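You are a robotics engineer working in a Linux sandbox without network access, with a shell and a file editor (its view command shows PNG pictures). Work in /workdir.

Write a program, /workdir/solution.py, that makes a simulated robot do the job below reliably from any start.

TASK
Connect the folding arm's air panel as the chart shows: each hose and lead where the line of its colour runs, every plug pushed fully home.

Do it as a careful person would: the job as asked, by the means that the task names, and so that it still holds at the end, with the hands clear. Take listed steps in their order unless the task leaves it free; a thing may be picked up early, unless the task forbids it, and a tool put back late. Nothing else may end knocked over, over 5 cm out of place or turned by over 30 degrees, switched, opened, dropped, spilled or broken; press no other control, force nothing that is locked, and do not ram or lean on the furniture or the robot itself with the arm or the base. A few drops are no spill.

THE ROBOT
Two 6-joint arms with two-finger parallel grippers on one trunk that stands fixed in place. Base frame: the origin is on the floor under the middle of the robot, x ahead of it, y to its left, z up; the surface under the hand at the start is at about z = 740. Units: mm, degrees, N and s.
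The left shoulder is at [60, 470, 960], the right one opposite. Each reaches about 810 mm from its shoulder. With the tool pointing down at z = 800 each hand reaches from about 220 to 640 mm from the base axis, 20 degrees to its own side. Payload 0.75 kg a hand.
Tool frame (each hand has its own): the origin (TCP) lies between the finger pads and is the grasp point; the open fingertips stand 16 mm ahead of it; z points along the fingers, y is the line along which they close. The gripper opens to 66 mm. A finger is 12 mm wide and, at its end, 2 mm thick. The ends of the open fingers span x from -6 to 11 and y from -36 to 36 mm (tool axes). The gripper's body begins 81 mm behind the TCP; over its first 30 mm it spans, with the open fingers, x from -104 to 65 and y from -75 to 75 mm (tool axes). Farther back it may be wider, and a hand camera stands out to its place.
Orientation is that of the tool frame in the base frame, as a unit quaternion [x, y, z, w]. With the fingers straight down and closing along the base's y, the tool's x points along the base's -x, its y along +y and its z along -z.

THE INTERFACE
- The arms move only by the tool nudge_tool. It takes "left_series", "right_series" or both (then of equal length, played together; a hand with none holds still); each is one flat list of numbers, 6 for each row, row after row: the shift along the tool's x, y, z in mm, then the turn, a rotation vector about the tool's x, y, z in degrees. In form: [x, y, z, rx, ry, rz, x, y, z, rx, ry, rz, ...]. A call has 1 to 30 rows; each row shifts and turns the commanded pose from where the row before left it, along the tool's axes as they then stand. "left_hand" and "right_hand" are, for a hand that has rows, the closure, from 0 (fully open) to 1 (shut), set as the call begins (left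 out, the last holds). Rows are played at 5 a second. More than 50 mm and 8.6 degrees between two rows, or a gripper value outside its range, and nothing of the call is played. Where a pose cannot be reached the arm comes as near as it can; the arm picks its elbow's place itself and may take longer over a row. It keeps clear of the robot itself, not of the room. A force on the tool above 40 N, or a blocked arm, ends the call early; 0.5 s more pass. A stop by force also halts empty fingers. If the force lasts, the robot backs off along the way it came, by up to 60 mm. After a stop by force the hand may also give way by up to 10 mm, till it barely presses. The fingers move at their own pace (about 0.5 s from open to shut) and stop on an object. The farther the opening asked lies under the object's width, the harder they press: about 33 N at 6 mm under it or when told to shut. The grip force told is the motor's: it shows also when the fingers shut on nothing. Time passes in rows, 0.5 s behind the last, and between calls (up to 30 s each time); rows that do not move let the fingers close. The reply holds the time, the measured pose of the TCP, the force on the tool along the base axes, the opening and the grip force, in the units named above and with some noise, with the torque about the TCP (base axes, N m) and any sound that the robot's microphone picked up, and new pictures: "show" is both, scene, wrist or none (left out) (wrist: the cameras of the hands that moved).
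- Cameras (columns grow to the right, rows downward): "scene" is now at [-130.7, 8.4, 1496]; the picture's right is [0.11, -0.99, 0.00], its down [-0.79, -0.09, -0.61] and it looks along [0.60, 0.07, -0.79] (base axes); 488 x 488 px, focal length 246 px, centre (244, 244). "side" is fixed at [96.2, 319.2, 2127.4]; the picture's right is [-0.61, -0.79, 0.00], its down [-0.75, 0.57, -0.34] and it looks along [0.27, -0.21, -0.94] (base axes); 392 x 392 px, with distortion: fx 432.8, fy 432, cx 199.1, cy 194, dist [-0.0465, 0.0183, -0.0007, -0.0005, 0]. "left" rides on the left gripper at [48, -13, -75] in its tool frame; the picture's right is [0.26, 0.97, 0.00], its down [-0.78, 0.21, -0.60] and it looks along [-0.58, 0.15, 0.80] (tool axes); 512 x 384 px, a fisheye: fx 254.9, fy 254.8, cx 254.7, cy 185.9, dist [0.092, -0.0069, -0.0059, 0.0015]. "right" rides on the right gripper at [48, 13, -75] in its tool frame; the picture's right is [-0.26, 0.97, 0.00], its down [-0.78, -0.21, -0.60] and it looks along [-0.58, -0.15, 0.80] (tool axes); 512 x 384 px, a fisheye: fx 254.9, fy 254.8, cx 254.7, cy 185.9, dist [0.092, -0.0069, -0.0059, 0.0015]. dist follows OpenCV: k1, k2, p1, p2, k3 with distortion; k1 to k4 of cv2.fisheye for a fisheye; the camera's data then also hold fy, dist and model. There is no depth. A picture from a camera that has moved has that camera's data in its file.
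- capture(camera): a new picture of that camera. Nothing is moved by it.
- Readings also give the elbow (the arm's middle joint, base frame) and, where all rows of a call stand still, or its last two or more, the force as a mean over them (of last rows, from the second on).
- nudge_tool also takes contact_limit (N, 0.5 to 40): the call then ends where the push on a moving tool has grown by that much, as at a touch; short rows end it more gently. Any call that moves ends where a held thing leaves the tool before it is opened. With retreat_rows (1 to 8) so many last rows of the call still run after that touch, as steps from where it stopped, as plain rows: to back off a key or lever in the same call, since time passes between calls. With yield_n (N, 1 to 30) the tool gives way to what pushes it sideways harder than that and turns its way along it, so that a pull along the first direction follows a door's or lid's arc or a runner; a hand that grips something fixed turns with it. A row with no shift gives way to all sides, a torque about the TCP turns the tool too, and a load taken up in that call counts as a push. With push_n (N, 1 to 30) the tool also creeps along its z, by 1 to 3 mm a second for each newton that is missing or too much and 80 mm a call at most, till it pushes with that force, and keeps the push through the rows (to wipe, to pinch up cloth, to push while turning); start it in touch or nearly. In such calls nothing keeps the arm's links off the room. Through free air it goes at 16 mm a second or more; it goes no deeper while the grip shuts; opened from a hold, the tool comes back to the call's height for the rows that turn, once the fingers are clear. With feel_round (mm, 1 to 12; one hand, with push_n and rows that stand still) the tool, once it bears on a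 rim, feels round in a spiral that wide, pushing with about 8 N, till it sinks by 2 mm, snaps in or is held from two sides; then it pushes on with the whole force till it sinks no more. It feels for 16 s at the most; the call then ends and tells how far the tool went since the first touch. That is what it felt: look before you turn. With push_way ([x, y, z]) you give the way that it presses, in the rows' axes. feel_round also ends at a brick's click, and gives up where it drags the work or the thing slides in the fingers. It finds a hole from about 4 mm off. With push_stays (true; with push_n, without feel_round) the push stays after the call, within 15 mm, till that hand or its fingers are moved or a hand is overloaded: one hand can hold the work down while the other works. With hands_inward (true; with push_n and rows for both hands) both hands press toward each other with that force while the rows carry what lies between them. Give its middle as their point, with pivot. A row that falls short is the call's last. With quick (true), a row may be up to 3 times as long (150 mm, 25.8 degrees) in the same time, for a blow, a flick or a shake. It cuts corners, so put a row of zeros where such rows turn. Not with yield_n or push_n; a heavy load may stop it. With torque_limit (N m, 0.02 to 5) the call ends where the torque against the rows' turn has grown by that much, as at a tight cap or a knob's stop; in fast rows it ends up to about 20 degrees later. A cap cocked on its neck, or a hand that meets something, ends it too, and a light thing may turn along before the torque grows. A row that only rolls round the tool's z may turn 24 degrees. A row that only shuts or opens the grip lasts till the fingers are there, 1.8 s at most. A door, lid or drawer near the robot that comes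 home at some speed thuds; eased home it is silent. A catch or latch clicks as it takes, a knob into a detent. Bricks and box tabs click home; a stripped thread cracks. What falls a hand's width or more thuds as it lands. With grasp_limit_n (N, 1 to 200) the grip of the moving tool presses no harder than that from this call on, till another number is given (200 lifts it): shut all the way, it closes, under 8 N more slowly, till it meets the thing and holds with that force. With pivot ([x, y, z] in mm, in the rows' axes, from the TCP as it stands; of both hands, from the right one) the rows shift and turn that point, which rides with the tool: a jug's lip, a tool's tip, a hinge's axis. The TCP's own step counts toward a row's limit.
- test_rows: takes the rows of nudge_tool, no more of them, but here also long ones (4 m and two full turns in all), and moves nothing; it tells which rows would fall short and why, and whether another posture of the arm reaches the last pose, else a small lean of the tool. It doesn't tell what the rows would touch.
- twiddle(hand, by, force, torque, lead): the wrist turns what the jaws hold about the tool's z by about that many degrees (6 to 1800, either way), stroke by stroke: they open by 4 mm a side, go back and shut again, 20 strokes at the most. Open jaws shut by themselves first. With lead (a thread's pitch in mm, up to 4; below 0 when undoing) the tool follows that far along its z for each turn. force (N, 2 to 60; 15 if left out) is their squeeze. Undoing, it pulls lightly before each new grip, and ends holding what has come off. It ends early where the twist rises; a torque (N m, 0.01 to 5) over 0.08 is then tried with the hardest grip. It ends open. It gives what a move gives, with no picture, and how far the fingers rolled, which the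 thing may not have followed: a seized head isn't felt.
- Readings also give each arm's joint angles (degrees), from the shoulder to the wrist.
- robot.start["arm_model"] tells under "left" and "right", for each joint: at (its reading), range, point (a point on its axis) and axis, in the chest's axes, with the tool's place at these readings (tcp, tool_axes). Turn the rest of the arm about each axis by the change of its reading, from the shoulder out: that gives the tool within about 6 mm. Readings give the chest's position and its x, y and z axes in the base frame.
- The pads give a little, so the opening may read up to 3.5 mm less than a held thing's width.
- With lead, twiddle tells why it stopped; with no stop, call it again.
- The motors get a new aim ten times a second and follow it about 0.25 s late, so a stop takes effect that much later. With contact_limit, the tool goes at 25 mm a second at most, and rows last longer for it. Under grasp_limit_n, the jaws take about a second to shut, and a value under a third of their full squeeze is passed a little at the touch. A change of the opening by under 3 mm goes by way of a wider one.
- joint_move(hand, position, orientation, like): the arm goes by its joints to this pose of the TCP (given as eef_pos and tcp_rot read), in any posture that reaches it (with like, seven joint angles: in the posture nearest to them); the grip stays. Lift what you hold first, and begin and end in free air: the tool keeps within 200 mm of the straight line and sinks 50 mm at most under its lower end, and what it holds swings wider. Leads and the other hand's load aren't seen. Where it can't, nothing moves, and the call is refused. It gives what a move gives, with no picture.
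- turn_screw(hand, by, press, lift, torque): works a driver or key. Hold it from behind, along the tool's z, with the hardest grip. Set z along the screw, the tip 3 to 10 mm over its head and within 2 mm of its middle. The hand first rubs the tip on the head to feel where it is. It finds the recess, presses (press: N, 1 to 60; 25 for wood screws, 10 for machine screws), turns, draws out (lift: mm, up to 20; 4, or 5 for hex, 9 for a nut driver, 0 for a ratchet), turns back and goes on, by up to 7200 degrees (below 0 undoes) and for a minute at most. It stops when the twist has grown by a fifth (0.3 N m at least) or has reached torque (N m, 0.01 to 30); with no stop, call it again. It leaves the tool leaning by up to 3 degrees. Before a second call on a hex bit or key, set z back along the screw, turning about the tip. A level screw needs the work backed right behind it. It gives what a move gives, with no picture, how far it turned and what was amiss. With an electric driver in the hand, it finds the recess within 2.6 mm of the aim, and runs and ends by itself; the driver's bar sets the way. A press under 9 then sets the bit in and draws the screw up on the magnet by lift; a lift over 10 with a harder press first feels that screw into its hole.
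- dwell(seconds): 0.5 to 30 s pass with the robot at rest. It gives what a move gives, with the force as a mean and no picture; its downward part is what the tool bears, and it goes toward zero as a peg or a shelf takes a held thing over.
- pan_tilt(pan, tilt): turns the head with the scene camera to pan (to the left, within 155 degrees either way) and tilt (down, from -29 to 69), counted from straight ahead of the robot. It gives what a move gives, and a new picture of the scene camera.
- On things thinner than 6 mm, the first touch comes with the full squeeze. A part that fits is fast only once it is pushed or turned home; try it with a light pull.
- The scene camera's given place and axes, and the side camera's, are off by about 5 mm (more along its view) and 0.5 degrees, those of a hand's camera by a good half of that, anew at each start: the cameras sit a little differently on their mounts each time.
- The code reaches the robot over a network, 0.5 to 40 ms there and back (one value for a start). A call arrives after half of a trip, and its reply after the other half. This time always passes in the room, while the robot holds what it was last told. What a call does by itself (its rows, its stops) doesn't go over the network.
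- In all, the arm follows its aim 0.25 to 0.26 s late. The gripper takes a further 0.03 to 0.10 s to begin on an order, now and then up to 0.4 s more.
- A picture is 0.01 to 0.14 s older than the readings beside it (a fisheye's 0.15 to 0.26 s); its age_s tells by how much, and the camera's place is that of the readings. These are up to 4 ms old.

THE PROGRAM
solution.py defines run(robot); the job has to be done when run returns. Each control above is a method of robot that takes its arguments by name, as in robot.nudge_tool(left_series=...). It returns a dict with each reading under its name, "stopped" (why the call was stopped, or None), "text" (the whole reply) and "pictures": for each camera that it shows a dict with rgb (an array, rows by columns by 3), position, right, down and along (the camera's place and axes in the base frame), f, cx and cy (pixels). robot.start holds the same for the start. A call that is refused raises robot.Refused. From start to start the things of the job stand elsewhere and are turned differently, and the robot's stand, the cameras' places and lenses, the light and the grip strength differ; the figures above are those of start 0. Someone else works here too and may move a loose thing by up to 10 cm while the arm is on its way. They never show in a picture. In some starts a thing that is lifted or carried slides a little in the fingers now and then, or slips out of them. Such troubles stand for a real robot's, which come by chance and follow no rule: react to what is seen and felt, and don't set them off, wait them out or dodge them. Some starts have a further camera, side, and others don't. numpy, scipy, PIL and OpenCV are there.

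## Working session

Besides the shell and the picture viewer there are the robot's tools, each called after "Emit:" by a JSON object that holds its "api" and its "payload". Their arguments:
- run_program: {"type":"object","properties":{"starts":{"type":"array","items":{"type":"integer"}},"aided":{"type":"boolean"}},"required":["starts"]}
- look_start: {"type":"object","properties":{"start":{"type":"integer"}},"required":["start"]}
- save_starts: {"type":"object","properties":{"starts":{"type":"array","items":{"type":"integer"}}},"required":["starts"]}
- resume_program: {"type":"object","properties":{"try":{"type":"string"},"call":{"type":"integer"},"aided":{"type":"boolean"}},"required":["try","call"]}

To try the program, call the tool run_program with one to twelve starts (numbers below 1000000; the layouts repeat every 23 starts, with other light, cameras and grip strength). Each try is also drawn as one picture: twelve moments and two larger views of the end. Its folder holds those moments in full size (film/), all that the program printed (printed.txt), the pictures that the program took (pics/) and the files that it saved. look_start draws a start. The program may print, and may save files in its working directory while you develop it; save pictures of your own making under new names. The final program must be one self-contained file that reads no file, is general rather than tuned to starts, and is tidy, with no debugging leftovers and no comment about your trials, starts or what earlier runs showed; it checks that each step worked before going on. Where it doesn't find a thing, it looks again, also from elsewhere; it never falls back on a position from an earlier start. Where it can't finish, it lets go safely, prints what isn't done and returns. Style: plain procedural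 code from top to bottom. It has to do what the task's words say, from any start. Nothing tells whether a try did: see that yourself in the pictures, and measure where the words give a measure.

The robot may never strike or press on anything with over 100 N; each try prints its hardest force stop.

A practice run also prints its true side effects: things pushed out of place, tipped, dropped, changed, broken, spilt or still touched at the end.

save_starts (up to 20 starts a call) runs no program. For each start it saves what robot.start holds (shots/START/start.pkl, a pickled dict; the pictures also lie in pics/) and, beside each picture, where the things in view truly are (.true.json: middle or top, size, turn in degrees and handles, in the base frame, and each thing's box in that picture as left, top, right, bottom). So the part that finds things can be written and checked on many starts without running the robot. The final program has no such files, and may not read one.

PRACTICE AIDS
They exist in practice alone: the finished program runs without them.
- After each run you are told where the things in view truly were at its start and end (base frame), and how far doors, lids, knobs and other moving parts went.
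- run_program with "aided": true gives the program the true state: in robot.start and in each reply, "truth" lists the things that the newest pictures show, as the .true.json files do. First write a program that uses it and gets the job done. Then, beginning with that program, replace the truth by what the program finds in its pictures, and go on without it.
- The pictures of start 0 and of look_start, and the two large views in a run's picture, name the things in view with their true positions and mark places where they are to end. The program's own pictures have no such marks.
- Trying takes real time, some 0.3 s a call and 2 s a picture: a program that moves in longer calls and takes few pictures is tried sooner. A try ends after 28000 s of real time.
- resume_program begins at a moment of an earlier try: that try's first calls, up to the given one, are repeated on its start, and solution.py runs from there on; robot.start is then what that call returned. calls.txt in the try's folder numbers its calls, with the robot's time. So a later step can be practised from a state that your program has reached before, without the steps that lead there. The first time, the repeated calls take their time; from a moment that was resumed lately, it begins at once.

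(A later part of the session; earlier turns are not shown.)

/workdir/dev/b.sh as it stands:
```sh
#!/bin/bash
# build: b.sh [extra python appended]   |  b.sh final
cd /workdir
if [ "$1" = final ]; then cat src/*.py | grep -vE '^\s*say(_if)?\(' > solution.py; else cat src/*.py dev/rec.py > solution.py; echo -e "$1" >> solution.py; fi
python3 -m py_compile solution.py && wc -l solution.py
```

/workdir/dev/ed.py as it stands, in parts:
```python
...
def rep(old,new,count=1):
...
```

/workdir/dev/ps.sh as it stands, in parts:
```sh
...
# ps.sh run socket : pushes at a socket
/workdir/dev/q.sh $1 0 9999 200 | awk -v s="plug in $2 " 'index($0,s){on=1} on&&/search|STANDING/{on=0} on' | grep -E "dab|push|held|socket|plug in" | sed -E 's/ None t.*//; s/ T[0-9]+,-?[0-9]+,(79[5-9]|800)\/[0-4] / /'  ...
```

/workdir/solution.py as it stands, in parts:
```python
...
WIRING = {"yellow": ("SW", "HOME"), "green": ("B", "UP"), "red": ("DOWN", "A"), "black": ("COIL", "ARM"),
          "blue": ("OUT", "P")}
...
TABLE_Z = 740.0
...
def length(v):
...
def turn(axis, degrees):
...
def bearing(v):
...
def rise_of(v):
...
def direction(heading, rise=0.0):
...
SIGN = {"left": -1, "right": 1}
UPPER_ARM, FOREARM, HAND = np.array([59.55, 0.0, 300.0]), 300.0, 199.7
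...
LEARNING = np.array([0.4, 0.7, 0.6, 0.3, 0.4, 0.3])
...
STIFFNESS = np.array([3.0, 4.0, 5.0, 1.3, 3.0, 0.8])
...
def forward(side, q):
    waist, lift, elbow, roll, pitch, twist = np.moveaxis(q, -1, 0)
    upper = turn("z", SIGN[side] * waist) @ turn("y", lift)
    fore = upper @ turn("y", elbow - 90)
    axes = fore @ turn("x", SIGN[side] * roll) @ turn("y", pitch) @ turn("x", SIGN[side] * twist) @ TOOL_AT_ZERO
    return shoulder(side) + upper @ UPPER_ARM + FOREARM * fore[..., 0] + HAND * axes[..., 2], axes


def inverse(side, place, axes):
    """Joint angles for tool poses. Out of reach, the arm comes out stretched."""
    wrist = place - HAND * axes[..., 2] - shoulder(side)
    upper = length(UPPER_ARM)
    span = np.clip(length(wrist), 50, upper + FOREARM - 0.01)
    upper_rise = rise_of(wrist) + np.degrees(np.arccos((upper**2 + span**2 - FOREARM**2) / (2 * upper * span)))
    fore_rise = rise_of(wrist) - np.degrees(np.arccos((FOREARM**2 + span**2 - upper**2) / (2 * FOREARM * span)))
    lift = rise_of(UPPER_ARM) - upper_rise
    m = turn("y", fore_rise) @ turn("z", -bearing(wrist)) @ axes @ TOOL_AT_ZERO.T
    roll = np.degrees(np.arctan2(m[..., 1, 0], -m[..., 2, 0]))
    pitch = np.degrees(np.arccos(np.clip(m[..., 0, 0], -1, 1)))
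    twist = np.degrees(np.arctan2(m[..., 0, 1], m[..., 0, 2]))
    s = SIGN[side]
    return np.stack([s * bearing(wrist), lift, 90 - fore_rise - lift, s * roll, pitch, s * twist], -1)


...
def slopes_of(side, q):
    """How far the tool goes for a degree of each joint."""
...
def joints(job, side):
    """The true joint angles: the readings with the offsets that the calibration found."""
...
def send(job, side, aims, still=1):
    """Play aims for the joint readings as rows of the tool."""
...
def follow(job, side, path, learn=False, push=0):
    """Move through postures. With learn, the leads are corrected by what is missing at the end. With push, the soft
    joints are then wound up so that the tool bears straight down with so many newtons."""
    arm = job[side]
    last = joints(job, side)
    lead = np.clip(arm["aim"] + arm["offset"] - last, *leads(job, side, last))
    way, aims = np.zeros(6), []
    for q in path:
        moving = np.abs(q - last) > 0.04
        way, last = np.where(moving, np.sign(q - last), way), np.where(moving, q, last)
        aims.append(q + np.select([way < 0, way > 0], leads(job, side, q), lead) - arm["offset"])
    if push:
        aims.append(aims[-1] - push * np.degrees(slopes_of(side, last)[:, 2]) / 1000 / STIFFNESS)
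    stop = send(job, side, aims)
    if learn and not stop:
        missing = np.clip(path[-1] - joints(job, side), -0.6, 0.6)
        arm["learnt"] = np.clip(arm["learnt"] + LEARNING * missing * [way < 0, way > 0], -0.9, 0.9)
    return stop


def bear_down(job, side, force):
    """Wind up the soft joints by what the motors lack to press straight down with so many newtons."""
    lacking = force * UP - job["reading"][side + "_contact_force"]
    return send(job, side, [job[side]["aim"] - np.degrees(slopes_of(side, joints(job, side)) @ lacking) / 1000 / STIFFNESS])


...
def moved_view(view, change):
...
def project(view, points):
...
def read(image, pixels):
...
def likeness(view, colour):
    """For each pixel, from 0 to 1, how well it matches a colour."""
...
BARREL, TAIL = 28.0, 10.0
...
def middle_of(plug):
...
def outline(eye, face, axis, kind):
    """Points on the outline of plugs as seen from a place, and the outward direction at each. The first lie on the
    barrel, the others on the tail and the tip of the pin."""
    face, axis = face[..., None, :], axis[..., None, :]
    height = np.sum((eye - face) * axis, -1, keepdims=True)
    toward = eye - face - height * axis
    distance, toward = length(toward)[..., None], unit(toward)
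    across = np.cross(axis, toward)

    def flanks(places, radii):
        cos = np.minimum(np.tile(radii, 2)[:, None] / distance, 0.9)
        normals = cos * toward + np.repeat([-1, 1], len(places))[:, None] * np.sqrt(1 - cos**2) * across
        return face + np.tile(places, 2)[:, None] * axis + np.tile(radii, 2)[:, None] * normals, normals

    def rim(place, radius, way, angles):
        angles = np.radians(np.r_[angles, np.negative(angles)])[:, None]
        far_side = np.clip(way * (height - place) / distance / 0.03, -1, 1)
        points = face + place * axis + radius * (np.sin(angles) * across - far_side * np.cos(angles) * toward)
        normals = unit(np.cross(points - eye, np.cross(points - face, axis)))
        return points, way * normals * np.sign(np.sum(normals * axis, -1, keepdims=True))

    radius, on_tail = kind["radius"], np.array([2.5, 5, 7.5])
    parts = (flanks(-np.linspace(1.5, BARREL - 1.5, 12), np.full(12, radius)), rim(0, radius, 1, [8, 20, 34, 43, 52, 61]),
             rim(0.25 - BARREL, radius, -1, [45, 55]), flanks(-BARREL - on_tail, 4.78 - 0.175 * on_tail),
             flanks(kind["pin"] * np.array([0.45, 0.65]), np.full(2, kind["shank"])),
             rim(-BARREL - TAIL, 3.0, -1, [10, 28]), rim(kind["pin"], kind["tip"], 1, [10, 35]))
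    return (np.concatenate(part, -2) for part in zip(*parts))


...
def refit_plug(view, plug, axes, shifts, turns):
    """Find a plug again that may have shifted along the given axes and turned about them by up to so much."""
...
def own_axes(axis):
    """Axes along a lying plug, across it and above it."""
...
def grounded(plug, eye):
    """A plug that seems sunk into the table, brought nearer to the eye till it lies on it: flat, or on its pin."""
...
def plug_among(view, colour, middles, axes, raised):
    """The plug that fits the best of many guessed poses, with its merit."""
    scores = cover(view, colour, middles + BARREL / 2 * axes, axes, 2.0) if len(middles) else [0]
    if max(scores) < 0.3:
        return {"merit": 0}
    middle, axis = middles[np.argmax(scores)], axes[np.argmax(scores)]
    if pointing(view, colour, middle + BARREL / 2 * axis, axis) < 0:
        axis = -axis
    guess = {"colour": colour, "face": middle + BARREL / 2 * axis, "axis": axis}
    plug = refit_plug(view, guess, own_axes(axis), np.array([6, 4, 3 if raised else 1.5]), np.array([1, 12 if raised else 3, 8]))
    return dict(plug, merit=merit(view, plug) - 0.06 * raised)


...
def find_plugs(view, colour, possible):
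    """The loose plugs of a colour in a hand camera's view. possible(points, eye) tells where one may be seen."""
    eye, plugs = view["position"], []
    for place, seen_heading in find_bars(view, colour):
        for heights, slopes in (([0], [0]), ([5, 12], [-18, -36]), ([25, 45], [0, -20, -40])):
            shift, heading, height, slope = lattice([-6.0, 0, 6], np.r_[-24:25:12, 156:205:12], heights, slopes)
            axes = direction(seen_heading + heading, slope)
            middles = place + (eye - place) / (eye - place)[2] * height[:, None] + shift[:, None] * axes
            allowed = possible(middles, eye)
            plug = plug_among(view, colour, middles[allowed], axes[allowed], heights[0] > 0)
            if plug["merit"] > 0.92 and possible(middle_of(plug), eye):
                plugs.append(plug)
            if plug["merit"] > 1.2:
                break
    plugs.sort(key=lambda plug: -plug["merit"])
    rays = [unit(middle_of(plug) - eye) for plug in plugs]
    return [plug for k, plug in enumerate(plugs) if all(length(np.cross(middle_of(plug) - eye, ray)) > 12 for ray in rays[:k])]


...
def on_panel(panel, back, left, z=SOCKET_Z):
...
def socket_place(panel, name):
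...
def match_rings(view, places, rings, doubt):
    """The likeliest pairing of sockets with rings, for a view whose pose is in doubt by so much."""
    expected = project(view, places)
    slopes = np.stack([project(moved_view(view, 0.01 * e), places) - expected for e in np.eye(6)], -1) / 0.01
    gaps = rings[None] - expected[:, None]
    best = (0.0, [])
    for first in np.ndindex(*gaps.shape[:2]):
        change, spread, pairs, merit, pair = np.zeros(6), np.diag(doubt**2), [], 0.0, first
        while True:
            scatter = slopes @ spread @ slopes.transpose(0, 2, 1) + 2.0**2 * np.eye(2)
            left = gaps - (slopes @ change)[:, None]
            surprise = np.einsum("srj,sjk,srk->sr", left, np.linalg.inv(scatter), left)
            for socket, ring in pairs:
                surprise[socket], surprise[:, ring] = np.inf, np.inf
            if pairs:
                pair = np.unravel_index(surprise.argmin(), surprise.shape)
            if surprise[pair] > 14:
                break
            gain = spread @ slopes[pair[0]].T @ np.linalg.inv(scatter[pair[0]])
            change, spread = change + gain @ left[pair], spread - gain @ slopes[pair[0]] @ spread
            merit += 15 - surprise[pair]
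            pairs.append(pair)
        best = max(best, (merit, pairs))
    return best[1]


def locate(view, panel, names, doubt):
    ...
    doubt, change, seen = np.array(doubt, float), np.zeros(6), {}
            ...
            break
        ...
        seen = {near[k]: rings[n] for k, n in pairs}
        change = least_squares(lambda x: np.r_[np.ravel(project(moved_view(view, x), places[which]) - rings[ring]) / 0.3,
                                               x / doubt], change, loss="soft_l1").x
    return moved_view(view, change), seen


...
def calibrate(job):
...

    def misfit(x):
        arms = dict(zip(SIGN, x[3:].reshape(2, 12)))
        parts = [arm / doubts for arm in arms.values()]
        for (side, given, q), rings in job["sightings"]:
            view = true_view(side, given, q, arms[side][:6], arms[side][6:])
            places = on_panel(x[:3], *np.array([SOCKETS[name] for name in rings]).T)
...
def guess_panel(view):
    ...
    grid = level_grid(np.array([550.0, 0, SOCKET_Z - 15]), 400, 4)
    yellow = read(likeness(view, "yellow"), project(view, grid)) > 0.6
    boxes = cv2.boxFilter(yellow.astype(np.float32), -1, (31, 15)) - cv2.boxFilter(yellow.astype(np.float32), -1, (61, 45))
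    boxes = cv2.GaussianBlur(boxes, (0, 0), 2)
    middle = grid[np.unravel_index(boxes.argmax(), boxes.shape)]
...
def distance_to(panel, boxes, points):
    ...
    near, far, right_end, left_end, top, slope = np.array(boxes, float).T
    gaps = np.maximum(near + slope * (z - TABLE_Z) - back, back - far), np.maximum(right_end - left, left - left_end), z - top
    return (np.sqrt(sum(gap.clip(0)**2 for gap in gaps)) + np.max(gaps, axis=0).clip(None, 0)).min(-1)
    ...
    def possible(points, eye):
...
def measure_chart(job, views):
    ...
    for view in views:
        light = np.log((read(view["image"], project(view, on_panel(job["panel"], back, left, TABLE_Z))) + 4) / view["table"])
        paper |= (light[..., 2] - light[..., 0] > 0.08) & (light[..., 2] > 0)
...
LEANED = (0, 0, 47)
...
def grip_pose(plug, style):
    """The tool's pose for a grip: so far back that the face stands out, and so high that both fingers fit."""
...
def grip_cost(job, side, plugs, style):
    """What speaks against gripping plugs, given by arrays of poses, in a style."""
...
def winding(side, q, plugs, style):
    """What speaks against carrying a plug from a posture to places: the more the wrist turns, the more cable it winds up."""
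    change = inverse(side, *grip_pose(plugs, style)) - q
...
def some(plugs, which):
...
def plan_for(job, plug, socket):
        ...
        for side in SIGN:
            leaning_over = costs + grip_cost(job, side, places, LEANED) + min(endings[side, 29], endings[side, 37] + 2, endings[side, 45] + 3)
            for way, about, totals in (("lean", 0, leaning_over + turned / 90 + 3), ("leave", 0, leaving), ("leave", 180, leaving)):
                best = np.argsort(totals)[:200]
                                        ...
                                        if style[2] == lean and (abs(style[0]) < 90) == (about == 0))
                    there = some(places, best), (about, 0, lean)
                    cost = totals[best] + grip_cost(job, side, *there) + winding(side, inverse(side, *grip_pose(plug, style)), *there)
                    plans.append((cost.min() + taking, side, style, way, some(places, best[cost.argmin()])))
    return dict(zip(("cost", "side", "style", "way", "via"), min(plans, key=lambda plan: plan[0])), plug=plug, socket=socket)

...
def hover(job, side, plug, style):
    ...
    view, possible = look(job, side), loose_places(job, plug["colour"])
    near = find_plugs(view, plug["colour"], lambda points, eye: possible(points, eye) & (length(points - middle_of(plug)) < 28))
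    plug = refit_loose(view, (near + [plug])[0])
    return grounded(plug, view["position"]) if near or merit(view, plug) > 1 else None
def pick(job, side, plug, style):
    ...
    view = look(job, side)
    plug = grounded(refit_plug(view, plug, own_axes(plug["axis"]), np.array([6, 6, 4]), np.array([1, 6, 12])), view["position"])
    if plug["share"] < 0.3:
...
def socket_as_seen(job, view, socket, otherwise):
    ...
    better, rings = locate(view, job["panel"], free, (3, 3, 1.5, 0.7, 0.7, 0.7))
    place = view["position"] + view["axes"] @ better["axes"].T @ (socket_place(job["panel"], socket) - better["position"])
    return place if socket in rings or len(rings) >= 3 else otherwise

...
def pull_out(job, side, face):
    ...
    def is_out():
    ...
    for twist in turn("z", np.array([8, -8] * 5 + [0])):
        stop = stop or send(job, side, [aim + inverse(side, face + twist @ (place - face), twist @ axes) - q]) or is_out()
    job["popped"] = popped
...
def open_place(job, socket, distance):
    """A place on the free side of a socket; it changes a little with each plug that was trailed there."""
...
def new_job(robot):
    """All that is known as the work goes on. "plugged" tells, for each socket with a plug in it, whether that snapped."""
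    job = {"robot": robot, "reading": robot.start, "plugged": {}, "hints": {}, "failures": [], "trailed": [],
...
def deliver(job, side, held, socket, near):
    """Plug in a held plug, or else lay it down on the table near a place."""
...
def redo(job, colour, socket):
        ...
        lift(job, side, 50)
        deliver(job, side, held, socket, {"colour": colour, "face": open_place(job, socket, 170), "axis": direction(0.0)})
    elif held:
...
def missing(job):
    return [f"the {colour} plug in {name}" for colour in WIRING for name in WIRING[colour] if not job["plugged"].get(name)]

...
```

```bash
cd /workdir/dev && cat > /tmp/tidy.py <<'EOF'
import sys; sys.path.insert(0,'/workdir/dev')
from ed import *
rep('''    return send(job, side, [job[side]["aim"] - np.degrees(slopes_of(side, joints(job, side)) @ lacking) / 1000 / STIFFNESS])''',
'''    wind = np.degrees(slopes_of(side, joints(job, side)) @ lacking) / 1000 / STIFFNESS
    return send(job, side, [job[side]["aim"] - wind])''')
rep('''    parts = (flanks(-np.linspace(1.5, BARREL - 1.5, 12), np.full(12, radius)), rim(0, radius, 1, [8, 20, 34, 43, 52, 61]),
             rim(0.25 - BARREL, radius, -1, [45, 55]), flanks(-BARREL - on_tail, 4.78 - 0.175 * on_tail),
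''','''    parts = (flanks(-np.linspace(1.5, BARREL - 1.5, 12), np.full(12, radius)),
             rim(0, radius, 1, [8, 20, 34, 43, 52, 61]), rim(0.25 - BARREL, radius, -1, [45, 55]),
             flanks(-BARREL - on_tail, 4.78 - 0.175 * on_tail),
''')
rep('''    plug = refit_plug(view, guess, own_axes(axis), np.array([6, 4, 3 if raised else 1.5]), np.array([1, 12 if raised else 3, 8]))''',
'''    shifts, turns = ([6, 4, 3], [1, 12, 8]) if raised else ([6, 4, 1.5], [1, 3, 8])
    plug = refit_plug(view, guess, own_axes(axis), np.array(shifts), np.array(turns))''')
rep('''    return [plug for k, plug in enumerate(plugs) if all(length(np.cross(middle_of(plug) - eye, ray)) > 12 for ray in rays[:k])]''',
'''    return [plug for k, plug in enumerate(plugs)
            if all(length(np.cross(middle_of(plug) - eye, ray)) > 12 for ray in rays[:k])]''')
rep('''        change = least_squares(lambda x: np.r_[np.ravel(project(moved_view(view, x), places[which]) - rings[ring]) / 0.3,
                                               x / doubt], change, loss="soft_l1").x''',
'''
        def misfit(x):
            return np.r_[np.ravel(project(moved_view(view, x), places[which]) - rings[ring]) / 0.3, x / doubt]

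        change = least_squares(misfit, change, loss="soft_l1").x''')
rep('''    yellow = read(likeness(view, "yellow"), project(view, grid)) > 0.6
    boxes = cv2.boxFilter(yellow.astype(np.float32), -1, (31, 15)) - cv2.boxFilter(yellow.astype(np.float32), -1, (61, 45))
    boxes = cv2.GaussianBlur(boxes, (0, 0), 2)''',
'''    yellow = np.float32(read(likeness(view, "yellow"), project(view, grid)) > 0.6)
    boxes = cv2.GaussianBlur(cv2.boxFilter(yellow, -1, (31, 15)) - cv2.boxFilter(yellow, -1, (61, 45)), (0, 0), 2)''')
rep('''    gaps = np.maximum(near + slope * (z - TABLE_Z) - back, back - far), np.maximum(right_end - left, left - left_end), z - top''',
'''    gaps = (np.maximum(near + slope * (z - TABLE_Z) - back, back - far),
            np.maximum(right_end - left, left - left_end), z - top)''')
rep('''        light = np.log((read(view["image"], project(view, on_panel(job["panel"], back, left, TABLE_Z))) + 4) / view["table"])''',
'''        pixels = project(view, on_panel(job["panel"], back, left, TABLE_Z))
        light = np.log((read(view["image"], pixels) + 4) / view["table"])''')
rep('''"""What speaks against carrying a plug from a posture to places: the more the wrist turns, the more cable it winds up."""''',
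'''"""What speaks against carrying a plug from a posture to places: a wrist that turns far winds up the cable."""''')
rep('''            leaning_over = costs + grip_cost(job, side, places, LEANED) + min(endings[side, 29], endings[side, 37] + 2, endings[side, 45] + 3)
            for way, about, totals in (("lean", 0, leaning_over + turned / 90 + 3), ("leave", 0, leaving), ("leave", 180, leaving)):''',
'''            ending = min(endings[side, 29], endings[side, 37] + 2, endings[side, 45] + 3)
            leaning_over = costs + grip_cost(job, side, places, LEANED) + ending + turned / 90 + 3
            for way, about, totals in (("lean", 0, leaning_over), ("leave", 0, leaving), ("leave", 180, leaving)):''')
rep('''                    there = some(places, best), (about, 0, lean)
                    cost = totals[best] + grip_cost(job, side, *there) + winding(side, inverse(side, *grip_pose(plug, style)), *there)''',
'''                    start, there = inverse(side, *grip_pose(plug, style)), (some(places, best), (about, 0, lean))
                    cost = totals[best] + grip_cost(job, side, *there) + winding(side, start, *there)''')
rep('''    return dict(zip(("cost", "side", "style", "way", "via"), min(plans, key=lambda plan: plan[0])), plug=plug, socket=socket)''',
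'''    cheapest = min(plans, key=lambda plan: plan[0])
    return dict(zip(("cost", "side", "style", "way", "via"), cheapest), plug=plug, socket=socket)''')
rep('''    near = find_plugs(view, plug["colour"], lambda points, eye: possible(points, eye) & (length(points - middle_of(plug)) < 28))''',
'''    near = find_plugs(view, plug["colour"],
                      lambda points, eye: possible(points, eye) & (length(points - middle_of(plug)) < 28))''')
rep('''    plug = grounded(refit_plug(view, plug, own_axes(plug["axis"]), np.array([6, 6, 4]), np.array([1, 6, 12])), view["position"])''',
'''    plug = refit_plug(view, plug, own_axes(plug["axis"]), np.array([6, 6, 4]), np.array([1, 6, 12]))
    plug = grounded(plug, view["position"])''')
rep('''    place = view["position"] + view["axes"] @ better["axes"].T @ (socket_place(job["panel"], socket) - better["position"])
    return place if''','''    in_camera = (socket_place(job["panel"], socket) - better["position"]) @ better["axes"]
    return view["position"] + view["axes"] @ in_camera if''')
rep('''        stop = stop or send(job, side, [aim + inverse(side, face + twist @ (place - face), twist @ axes) - q]) or is_out()''',
'''        twisted = inverse(side, face + twist @ (place - face), twist @ axes)
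        stop = stop or send(job, side, [aim + twisted - q]) or is_out()''')
rep('''"""All that is known as the work goes on. "plugged" tells, for each socket with a plug in it, whether that snapped."""''',
'''"""All that is known as the work goes on. "plugged" tells for each filled socket whether its plug snapped."""''')
rep('''        deliver(job, side, held, socket, {"colour": colour, "face": open_place(job, socket, 170), "axis": direction(0.0)})''',
'''        near = {"colour": colour, "face": open_place(job, socket, 170), "axis": direction(0.0)}
        deliver(job, side, held, socket, near)''')
rep('''    return [f"the {colour} plug in {name}" for colour in WIRING for name in WIRING[colour] if not job["plugged"].get(name)]''',
'''    return [f"the {colour} plug in {name}" for colour, sockets in WIRING.items() for name in sockets
            if not job["plugged"].get(name)]''')
rep('''    waist, lift, elbow, roll, pitch, twist = np.moveaxis(q, -1, 0)
    upper = turn("z", SIGN[side] * waist) @ turn("y", lift)''','''    waist, tilt, elbow, roll, pitch, twist = np.moveaxis(q, -1, 0)
    upper = turn("z", SIGN[side] * waist) @ turn("y", tilt)''')
rep('''    lift = rise_of(UPPER_ARM) - upper_rise''','''    tilt = rise_of(UPPER_ARM) - upper_rise''')
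rep('''[s * bearing(wrist), lift, 90 - fore_rise - lift, s * roll''','''[s * bearing(wrist), tilt, 90 - fore_rise - tilt, s * roll''')
rep('''        missing = np.clip(path[-1] - joints(job, side), -0.6, 0.6)
        arm["learnt"] = np.clip(arm["learnt"] + LEARNING * missing * [way''','''        short = np.clip(path[-1] - joints(job, side), -0.6, 0.6)
        arm["learnt"] = np.clip(arm["learnt"] + LEARNING * short * [way''')
rep('''change, spread, pairs, merit, pair = np''','''change, spread, pairs, score, pair = np''')
rep('''            merit += 15 - surprise[pair]''','''            score += 15 - surprise[pair]''')
rep('''best = max(best, (merit, pairs))''','''best = max(best, (score, pairs))''')
EOF
python3 /tmp/tidy.py; ./b.sh final; cd ..; awk 'length>120 {print FNR": "$0}' solution.py; python3 -m pyflakes solution.py 2>&1 | head
```

```text
1514 solution.py
1242:     place = view["position"] + view["axes"] @ better["axes"].T @ (socket_place(job["panel"], socket) - better["position"])
1266:         stop = stop or send(job, side, [aim + inverse(side, face + twist @ (place - face), twist @ axes) - q]) or is_out()
1357:     """All that is known as the work goes on. "plugged" tells, for each socket with a plug in it, whether that snapped."""
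1463:         deliver(job, side, held, socket, {"colour": colour, "face": open_place(job, socket, 170), "axis": direction(0.0)})
1497:     return [f"the {colour} plug in {name}" for colour in WIRING for name in WIRING[colour] if not job["plugged"].get(name)]
python3.13: No module named pyflakesTraceback (most recent call last):
  File "/tmp/tidy.py", line 56, in <module>
    rep('''    place = view["position"] + view["axes"] @ better["axes"].T @ (socket_place(job["panel"], socket) - better["position"])
    ~~~^^^^^^^^^^^^^^^^^^^^^^^^^^^^^^^^^^^^^^^^^^^^^^^^^^^^^^^^^^^^^^^^^^^^^^^^^^^^^^^^^^^^^^^^^^^^^^^^^^^^^^^^^^^^^^^^^^^^^^^^^^^^^^
        return place if''','''    in_camera = (socket_place(job["panel"], socket) - better["position"]) @ better["axes"]
        ^^^^^^^^^^^^^^^^^^^^^^^^^^^^^^^^^^^^^^^^^^^^^^^^^^^^^^^^^^^^^^^^^^^^^^^^^^^^^^^^^^^^^^^^^^^^^^^^^^^^^^^^^^^^^^^^
        return view["position"] + view["axes"] @ in_camera if''')
        ^^^^^^^^^^^^^^^^^^^^^^^^^^^^^^^^^^^^^^^^^^^^^^^^^^^^^^^^^
  File "/workdir/dev/ed.py", line 4, in rep
    assert len(hits)>=1,('not found',old[:60])
           ^^^^^^^^^^^^
AssertionError: ('not found', '    place = view["position"] + view["axes"] @ better["axes"]')
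```

```bash
cd /workdir/dev && grep -n -A3 'better\["axes"\]' ../src/*.py; python3 - <<'EOF'
s=open('/tmp/tidy.py').read()
i=s.index('''rep(\'\'\'    place = view["position"] + view''')
j=s.index('''rep(\'\'\'        stop = stop or send''')
head="import sys; sys.path.insert(0,'/workdir/dev')\nfrom ed import *\n"
mid='''rep("""    place = view["position"] + view["axes"] @ better["axes"].T @ (socket_place(job["panel"], socket) - better["position"])""",
"""    from_camera = (socket_place(job["panel"], socket) - better["position"]) @ better["axes"]
    place = view["position"] + view["axes"] @ from_camera""")
'''
open('/tmp/tidy2.py','w').write(head+mid+s[j:])
EOF
python3 /tmp/tidy2.py; ./b.sh final; cd ..; awk 'length>120 {print FNR": "$0}' solution.py; grep -n 'say' solution.py | head; diff <(cat old/v10/*.py) <(cat src/*.py) | head -220
```

```text
../src/80_handle.py:134:    place = view["position"] + view["axes"] @ better["axes"].T @ (socket_place(job["panel"], socket) - better["position"])
../src/80_handle.py-135-    say("  socket", place - socket_place(job["panel"], socket), len(rings), socket in rings)
../src/80_handle.py-136-    return place if socket in rings or len(rings) >= 3 else otherwise
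../src/80_handle.py-137-
1518 solution.py
89,90c89,90
<     waist, lift, elbow, roll, pitch, twist = np.moveaxis(q, -1, 0)
<     upper = turn("z", SIGN[side] * waist) @ turn("y", lift)
---
>     waist, tilt, elbow, roll, pitch, twist = np.moveaxis(q, -1, 0)
>     upper = turn("z", SIGN[side] * waist) @ turn("y", tilt)
103c103
<     lift = rise_of(UPPER_ARM) - upper_rise
---
>     tilt = rise_of(UPPER_ARM) - upper_rise
109c109
<     return np.stack([s * bearing(wrist), lift, 90 - fore_rise - lift, s * roll, pitch, s * twist], -1)
---
>     return np.stack([s * bearing(wrist), tilt, 90 - fore_rise - tilt, s * roll, pitch, s * twist], -1)
151,155c151,159
<     reading = job["reading"] = job["robot"].nudge_tool(
<         **{side + "_series": np.ravel(rows).tolist(), side + "_hand": float(1 - arm["width"] / 66)}, **options)
<     job["heard"] += str(reading.get("heard", ""))
<     job["popped"] |= "pop" in str(reading.get("heard", ""))
<     stop = reading["stopped"] or next((name for name in reading if "out of reach" in name), None)
---
>     order = {side + "_series": np.ravel(rows).tolist(), side + "_hand": float(1 - arm["width"] / 66)}
>     try:
>         reading = job["reading"] = job["robot"].nudge_tool(**order, **options)
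>     except job["robot"].Refused:
>         stop = "refused"
>     else:
>         job["heard"] += str(reading.get("heard", ""))
>         job["popped"] |= "pop" in str(reading.get("heard", ""))
>         stop = reading["stopped"] or next((name for name in reading if "out of reach" in name), None)
157c161
<         arm.update(aim=read_joints(reading, side), sure=False)
---
>         arm.update(aim=read_joints(job["reading"], side), sure=False)
203,204c207,208
<         missing = np.clip(path[-1] - joints(job, side), -0.6, 0.6)
<         arm["learnt"] = np.clip(arm["learnt"] + LEARNING * missing * [way < 0, way > 0], -0.9, 0.9)
---
>         short = np.clip(path[-1] - joints(job, side), -0.6, 0.6)
>         arm["learnt"] = np.clip(arm["learnt"] + LEARNING * short * [way < 0, way > 0], -0.9, 0.9)
211c215,216
<     return send(job, side, [job[side]["aim"] - np.degrees(slopes_of(side, joints(job, side)) @ lacking) / 1000 / STIFFNESS])
---
>     wind = np.degrees(slopes_of(side, joints(job, side)) @ lacking) / 1000 / STIFFNESS
>     return send(job, side, [job[side]["aim"] - wind])
402,403c407,409
<     parts = (flanks(-np.linspace(1.5, BARREL - 1.5, 12), np.full(12, radius)), rim(0, radius, 1, [8, 20, 34, 43, 52, 61]),
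<              rim(0.25 - BARREL, radius, -1, [45, 55]), flanks(-BARREL - on_tail, 4.78 - 0.175 * on_tail),
---
>     parts = (flanks(-np.linspace(1.5, BARREL - 1.5, 12), np.full(12, radius)),
>              rim(0, radius, 1, [8, 20, 34, 43, 52, 61]), rim(0.25 - BARREL, radius, -1, [45, 55]),
>              flanks(-BARREL - on_tail, 4.78 - 0.175 * on_tail),
550c556,557
<     plug = refit_plug(view, guess, own_axes(axis), np.array([6, 4, 3 if raised else 1.5]), np.array([1, 12 if raised else 3, 8]))
---
>     shifts, turns = ([6, 4, 3], [1, 12, 8]) if raised else ([6, 4, 1.5], [1, 3, 8])
>     plug = refit_plug(view, guess, own_axes(axis), np.array(shifts), np.array(turns))
587c594,595
<     return [plug for k, plug in enumerate(plugs) if all(length(np.cross(middle_of(plug) - eye, ray)) > 12 for ray in rays[:k])]
---
>     return [plug for k, plug in enumerate(plugs)
>             if all(length(np.cross(middle_of(plug) - eye, ray)) > 12 for ray in rays[:k])]
645c653
<         change, spread, pairs, merit, pair = np.zeros(6), np.diag(doubt**2), [], 0.0, first
---
>         change, spread, pairs, score, pair = np.zeros(6), np.diag(doubt**2), [], 0.0, first
658c666
<             merit += 15 - surprise[pair]
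---
>             score += 15 - surprise[pair]
660c668
<         best = max(best, (merit, pairs))
---
>         best = max(best, (score, pairs))
677,678c685,689
<         change = least_squares(lambda x: np.r_[np.ravel(project(moved_view(view, x), places[which]) - rings[ring]) / 0.3,
<                                                x / doubt], change, loss="soft_l1").x
---
> 
>         def misfit(x):
>             return np.r_[np.ravel(project(moved_view(view, x), places[which]) - rings[ring]) / 0.3, x / doubt]
> 
>         change = least_squares(misfit, change, loss="soft_l1").x
713,715c724,725
<     yellow = read(likeness(view, "yellow"), project(view, grid)) > 0.6
<     boxes = cv2.boxFilter(yellow.astype(np.float32), -1, (31, 15)) - cv2.boxFilter(yellow.astype(np.float32), -1, (61, 45))
<     boxes = cv2.GaussianBlur(boxes, (0, 0), 2)
---
>     yellow = np.float32(read(likeness(view, "yellow"), project(view, grid)) > 0.6)
>     boxes = cv2.GaussianBlur(cv2.boxFilter(yellow, -1, (31, 15)) - cv2.boxFilter(yellow, -1, (61, 45)), (0, 0), 2)
735c745,746
<     gaps = np.maximum(near + slope * (z - TABLE_Z) - back, back - far), np.maximum(right_end - left, left - left_end), z - top
---
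>     gaps = (np.maximum(near + slope * (z - TABLE_Z) - back, back - far),
>             np.maximum(right_end - left, left - left_end), z - top)
920c931,932
<         light = np.log((read(view["image"], project(view, on_panel(job["panel"], back, left, TABLE_Z))) + 4) / view["table"])
---
>         pixels = project(view, on_panel(job["panel"], back, left, TABLE_Z))
>         light = np.log((read(view["image"], pixels) + 4) / view["table"])
988c1000
<     """What speaks against carrying a plug from a posture to places: the more the wrist turns, the more cable it winds up."""
---
>     """What speaks against carrying a plug from a posture to places: a wrist that turns far winds up the cable."""
1089,1090c1101,1103
<             leaning_over = costs + grip_cost(job, side, places, LEANED) + min(endings[side, 29], endings[side, 37] + 2, endings[side, 45] + 3)
<             for way, about, totals in (("lean", 0, leaning_over + turned / 90 + 3), ("leave", 0, leaving), ("leave", 180, leaving)):
---
>             ending = min(endings[side, 29], endings[side, 37] + 2, endings[side, 45] + 3)
>             leaning_over = costs + grip_cost(job, side, places, LEANED) + ending + turned / 90 + 3
>             for way, about, totals in (("lean", 0, leaning_over), ("leave", 0, leaving), ("leave", 180, leaving)):
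1095,1096c1108,1109
<                     there = some(places, best), (about, 0, lean)
<                     cost = totals[best] + grip_cost(job, side, *there) + winding(side, inverse(side, *grip_pose(plug, style)), *there)
---
>                     start, there = inverse(side, *grip_pose(plug, style)), (some(places, best), (about, 0, lean))
>                     cost = totals[best] + grip_cost(job, side, *there) + winding(side, start, *there)
1098c1111,1112
<     return dict(zip(("cost", "side", "style", "way", "via"), min(plans, key=lambda plan: plan[0])), plug=plug, socket=socket)
---
>     cheapest = min(plans, key=lambda plan: plan[0])
>     return dict(zip(("cost", "side", "style", "way", "via"), cheapest), plug=plug, socket=socket)
1114c1128
< SEEKING = [(-1, 0), (-3.2, 0), (1.2, 0), (-1, 2.4), (-1, -2.4), (-5.5, 0), (3.5, 0)]
---
> SEEKING = [(-0.7, 0), (-2.7, 0), (1.3, 0), (-0.7, 2.2), (-0.7, -2.2), (-5, 0), (3.5, 0)]
1173c1187,1188
<     near = find_plugs(view, plug["colour"], lambda points, eye: possible(points, eye) & (length(points - middle_of(plug)) < 28))
---
>     near = find_plugs(view, plug["colour"],
>                       lambda points, eye: possible(points, eye) & (length(points - middle_of(plug)) < 28))
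1185c1200,1201
<     plug = grounded(refit_plug(view, plug, own_axes(plug["axis"]), np.array([6, 6, 4]), np.array([1, 6, 12])), view["position"])
---
>     plug = refit_plug(view, plug, own_axes(plug["axis"]), np.array([6, 6, 4]), np.array([1, 6, 12]))
>     plug = grounded(plug, view["position"])
1239c1255,1256
<     place = view["position"] + view["axes"] @ better["axes"].T @ (socket_place(job["panel"], socket) - better["position"])
---
>     from_camera = (socket_place(job["panel"], socket) - better["position"]) @ better["axes"]
>     place = view["position"] + view["axes"] @ from_camera
1265c1282,1283
<         stop = stop or send(job, side, [aim + inverse(side, face + twist @ (place - face), twist @ axes) - q]) or is_out()
---
>         twisted = inverse(side, face + twist @ (place - face), twist @ axes)
>         stop = stop or send(job, side, [aim + twisted - q]) or is_out()
1276c1294
<     for height in (10, 6, 3):
---
>     for height in (10, 6, 3, 3, 3, 3):
1277a1296,1297
>         if height == 3 and length((tool(job, side)[0] - place) * LEVEL) < 1.1:
>             break
1360c1380
<     """All that is known as the work goes on. "plugged" tells, for each socket with a plug in it, whether that snapped."""
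---
>     """All that is known as the work goes on. "plugged" tells for each filled socket whether its plug snapped."""
1470c1490,1491
<         deliver(job, side, held, socket, {"colour": colour, "face": open_place(job, socket, 170), "axis": direction(0.0)})
---
>         near = {"colour": colour, "face": open_place(job, socket, 170), "axis": direction(0.0)}
>         deliver(job, side, held, socket, near)
1505c1526,1527
<     return [f"the {colour} plug in {name}" for colour in WIRING for name in WIRING[colour] if not job["plugged"].get(name)]
---
>     return [f"the {colour} plug in {name}" for colour, sockets in WIRING.items() for name in sockets
>             if not job["plugged"].get(name)]
```

```bash
cd /workdir; mkdir -p old/v11 && cp src/*.py old/v11/ && cp solution.py old/v11_final.py; md5sum solution.py
```

```text
5c254241742f7006b3c70cfd8b22e319  solution.py
```

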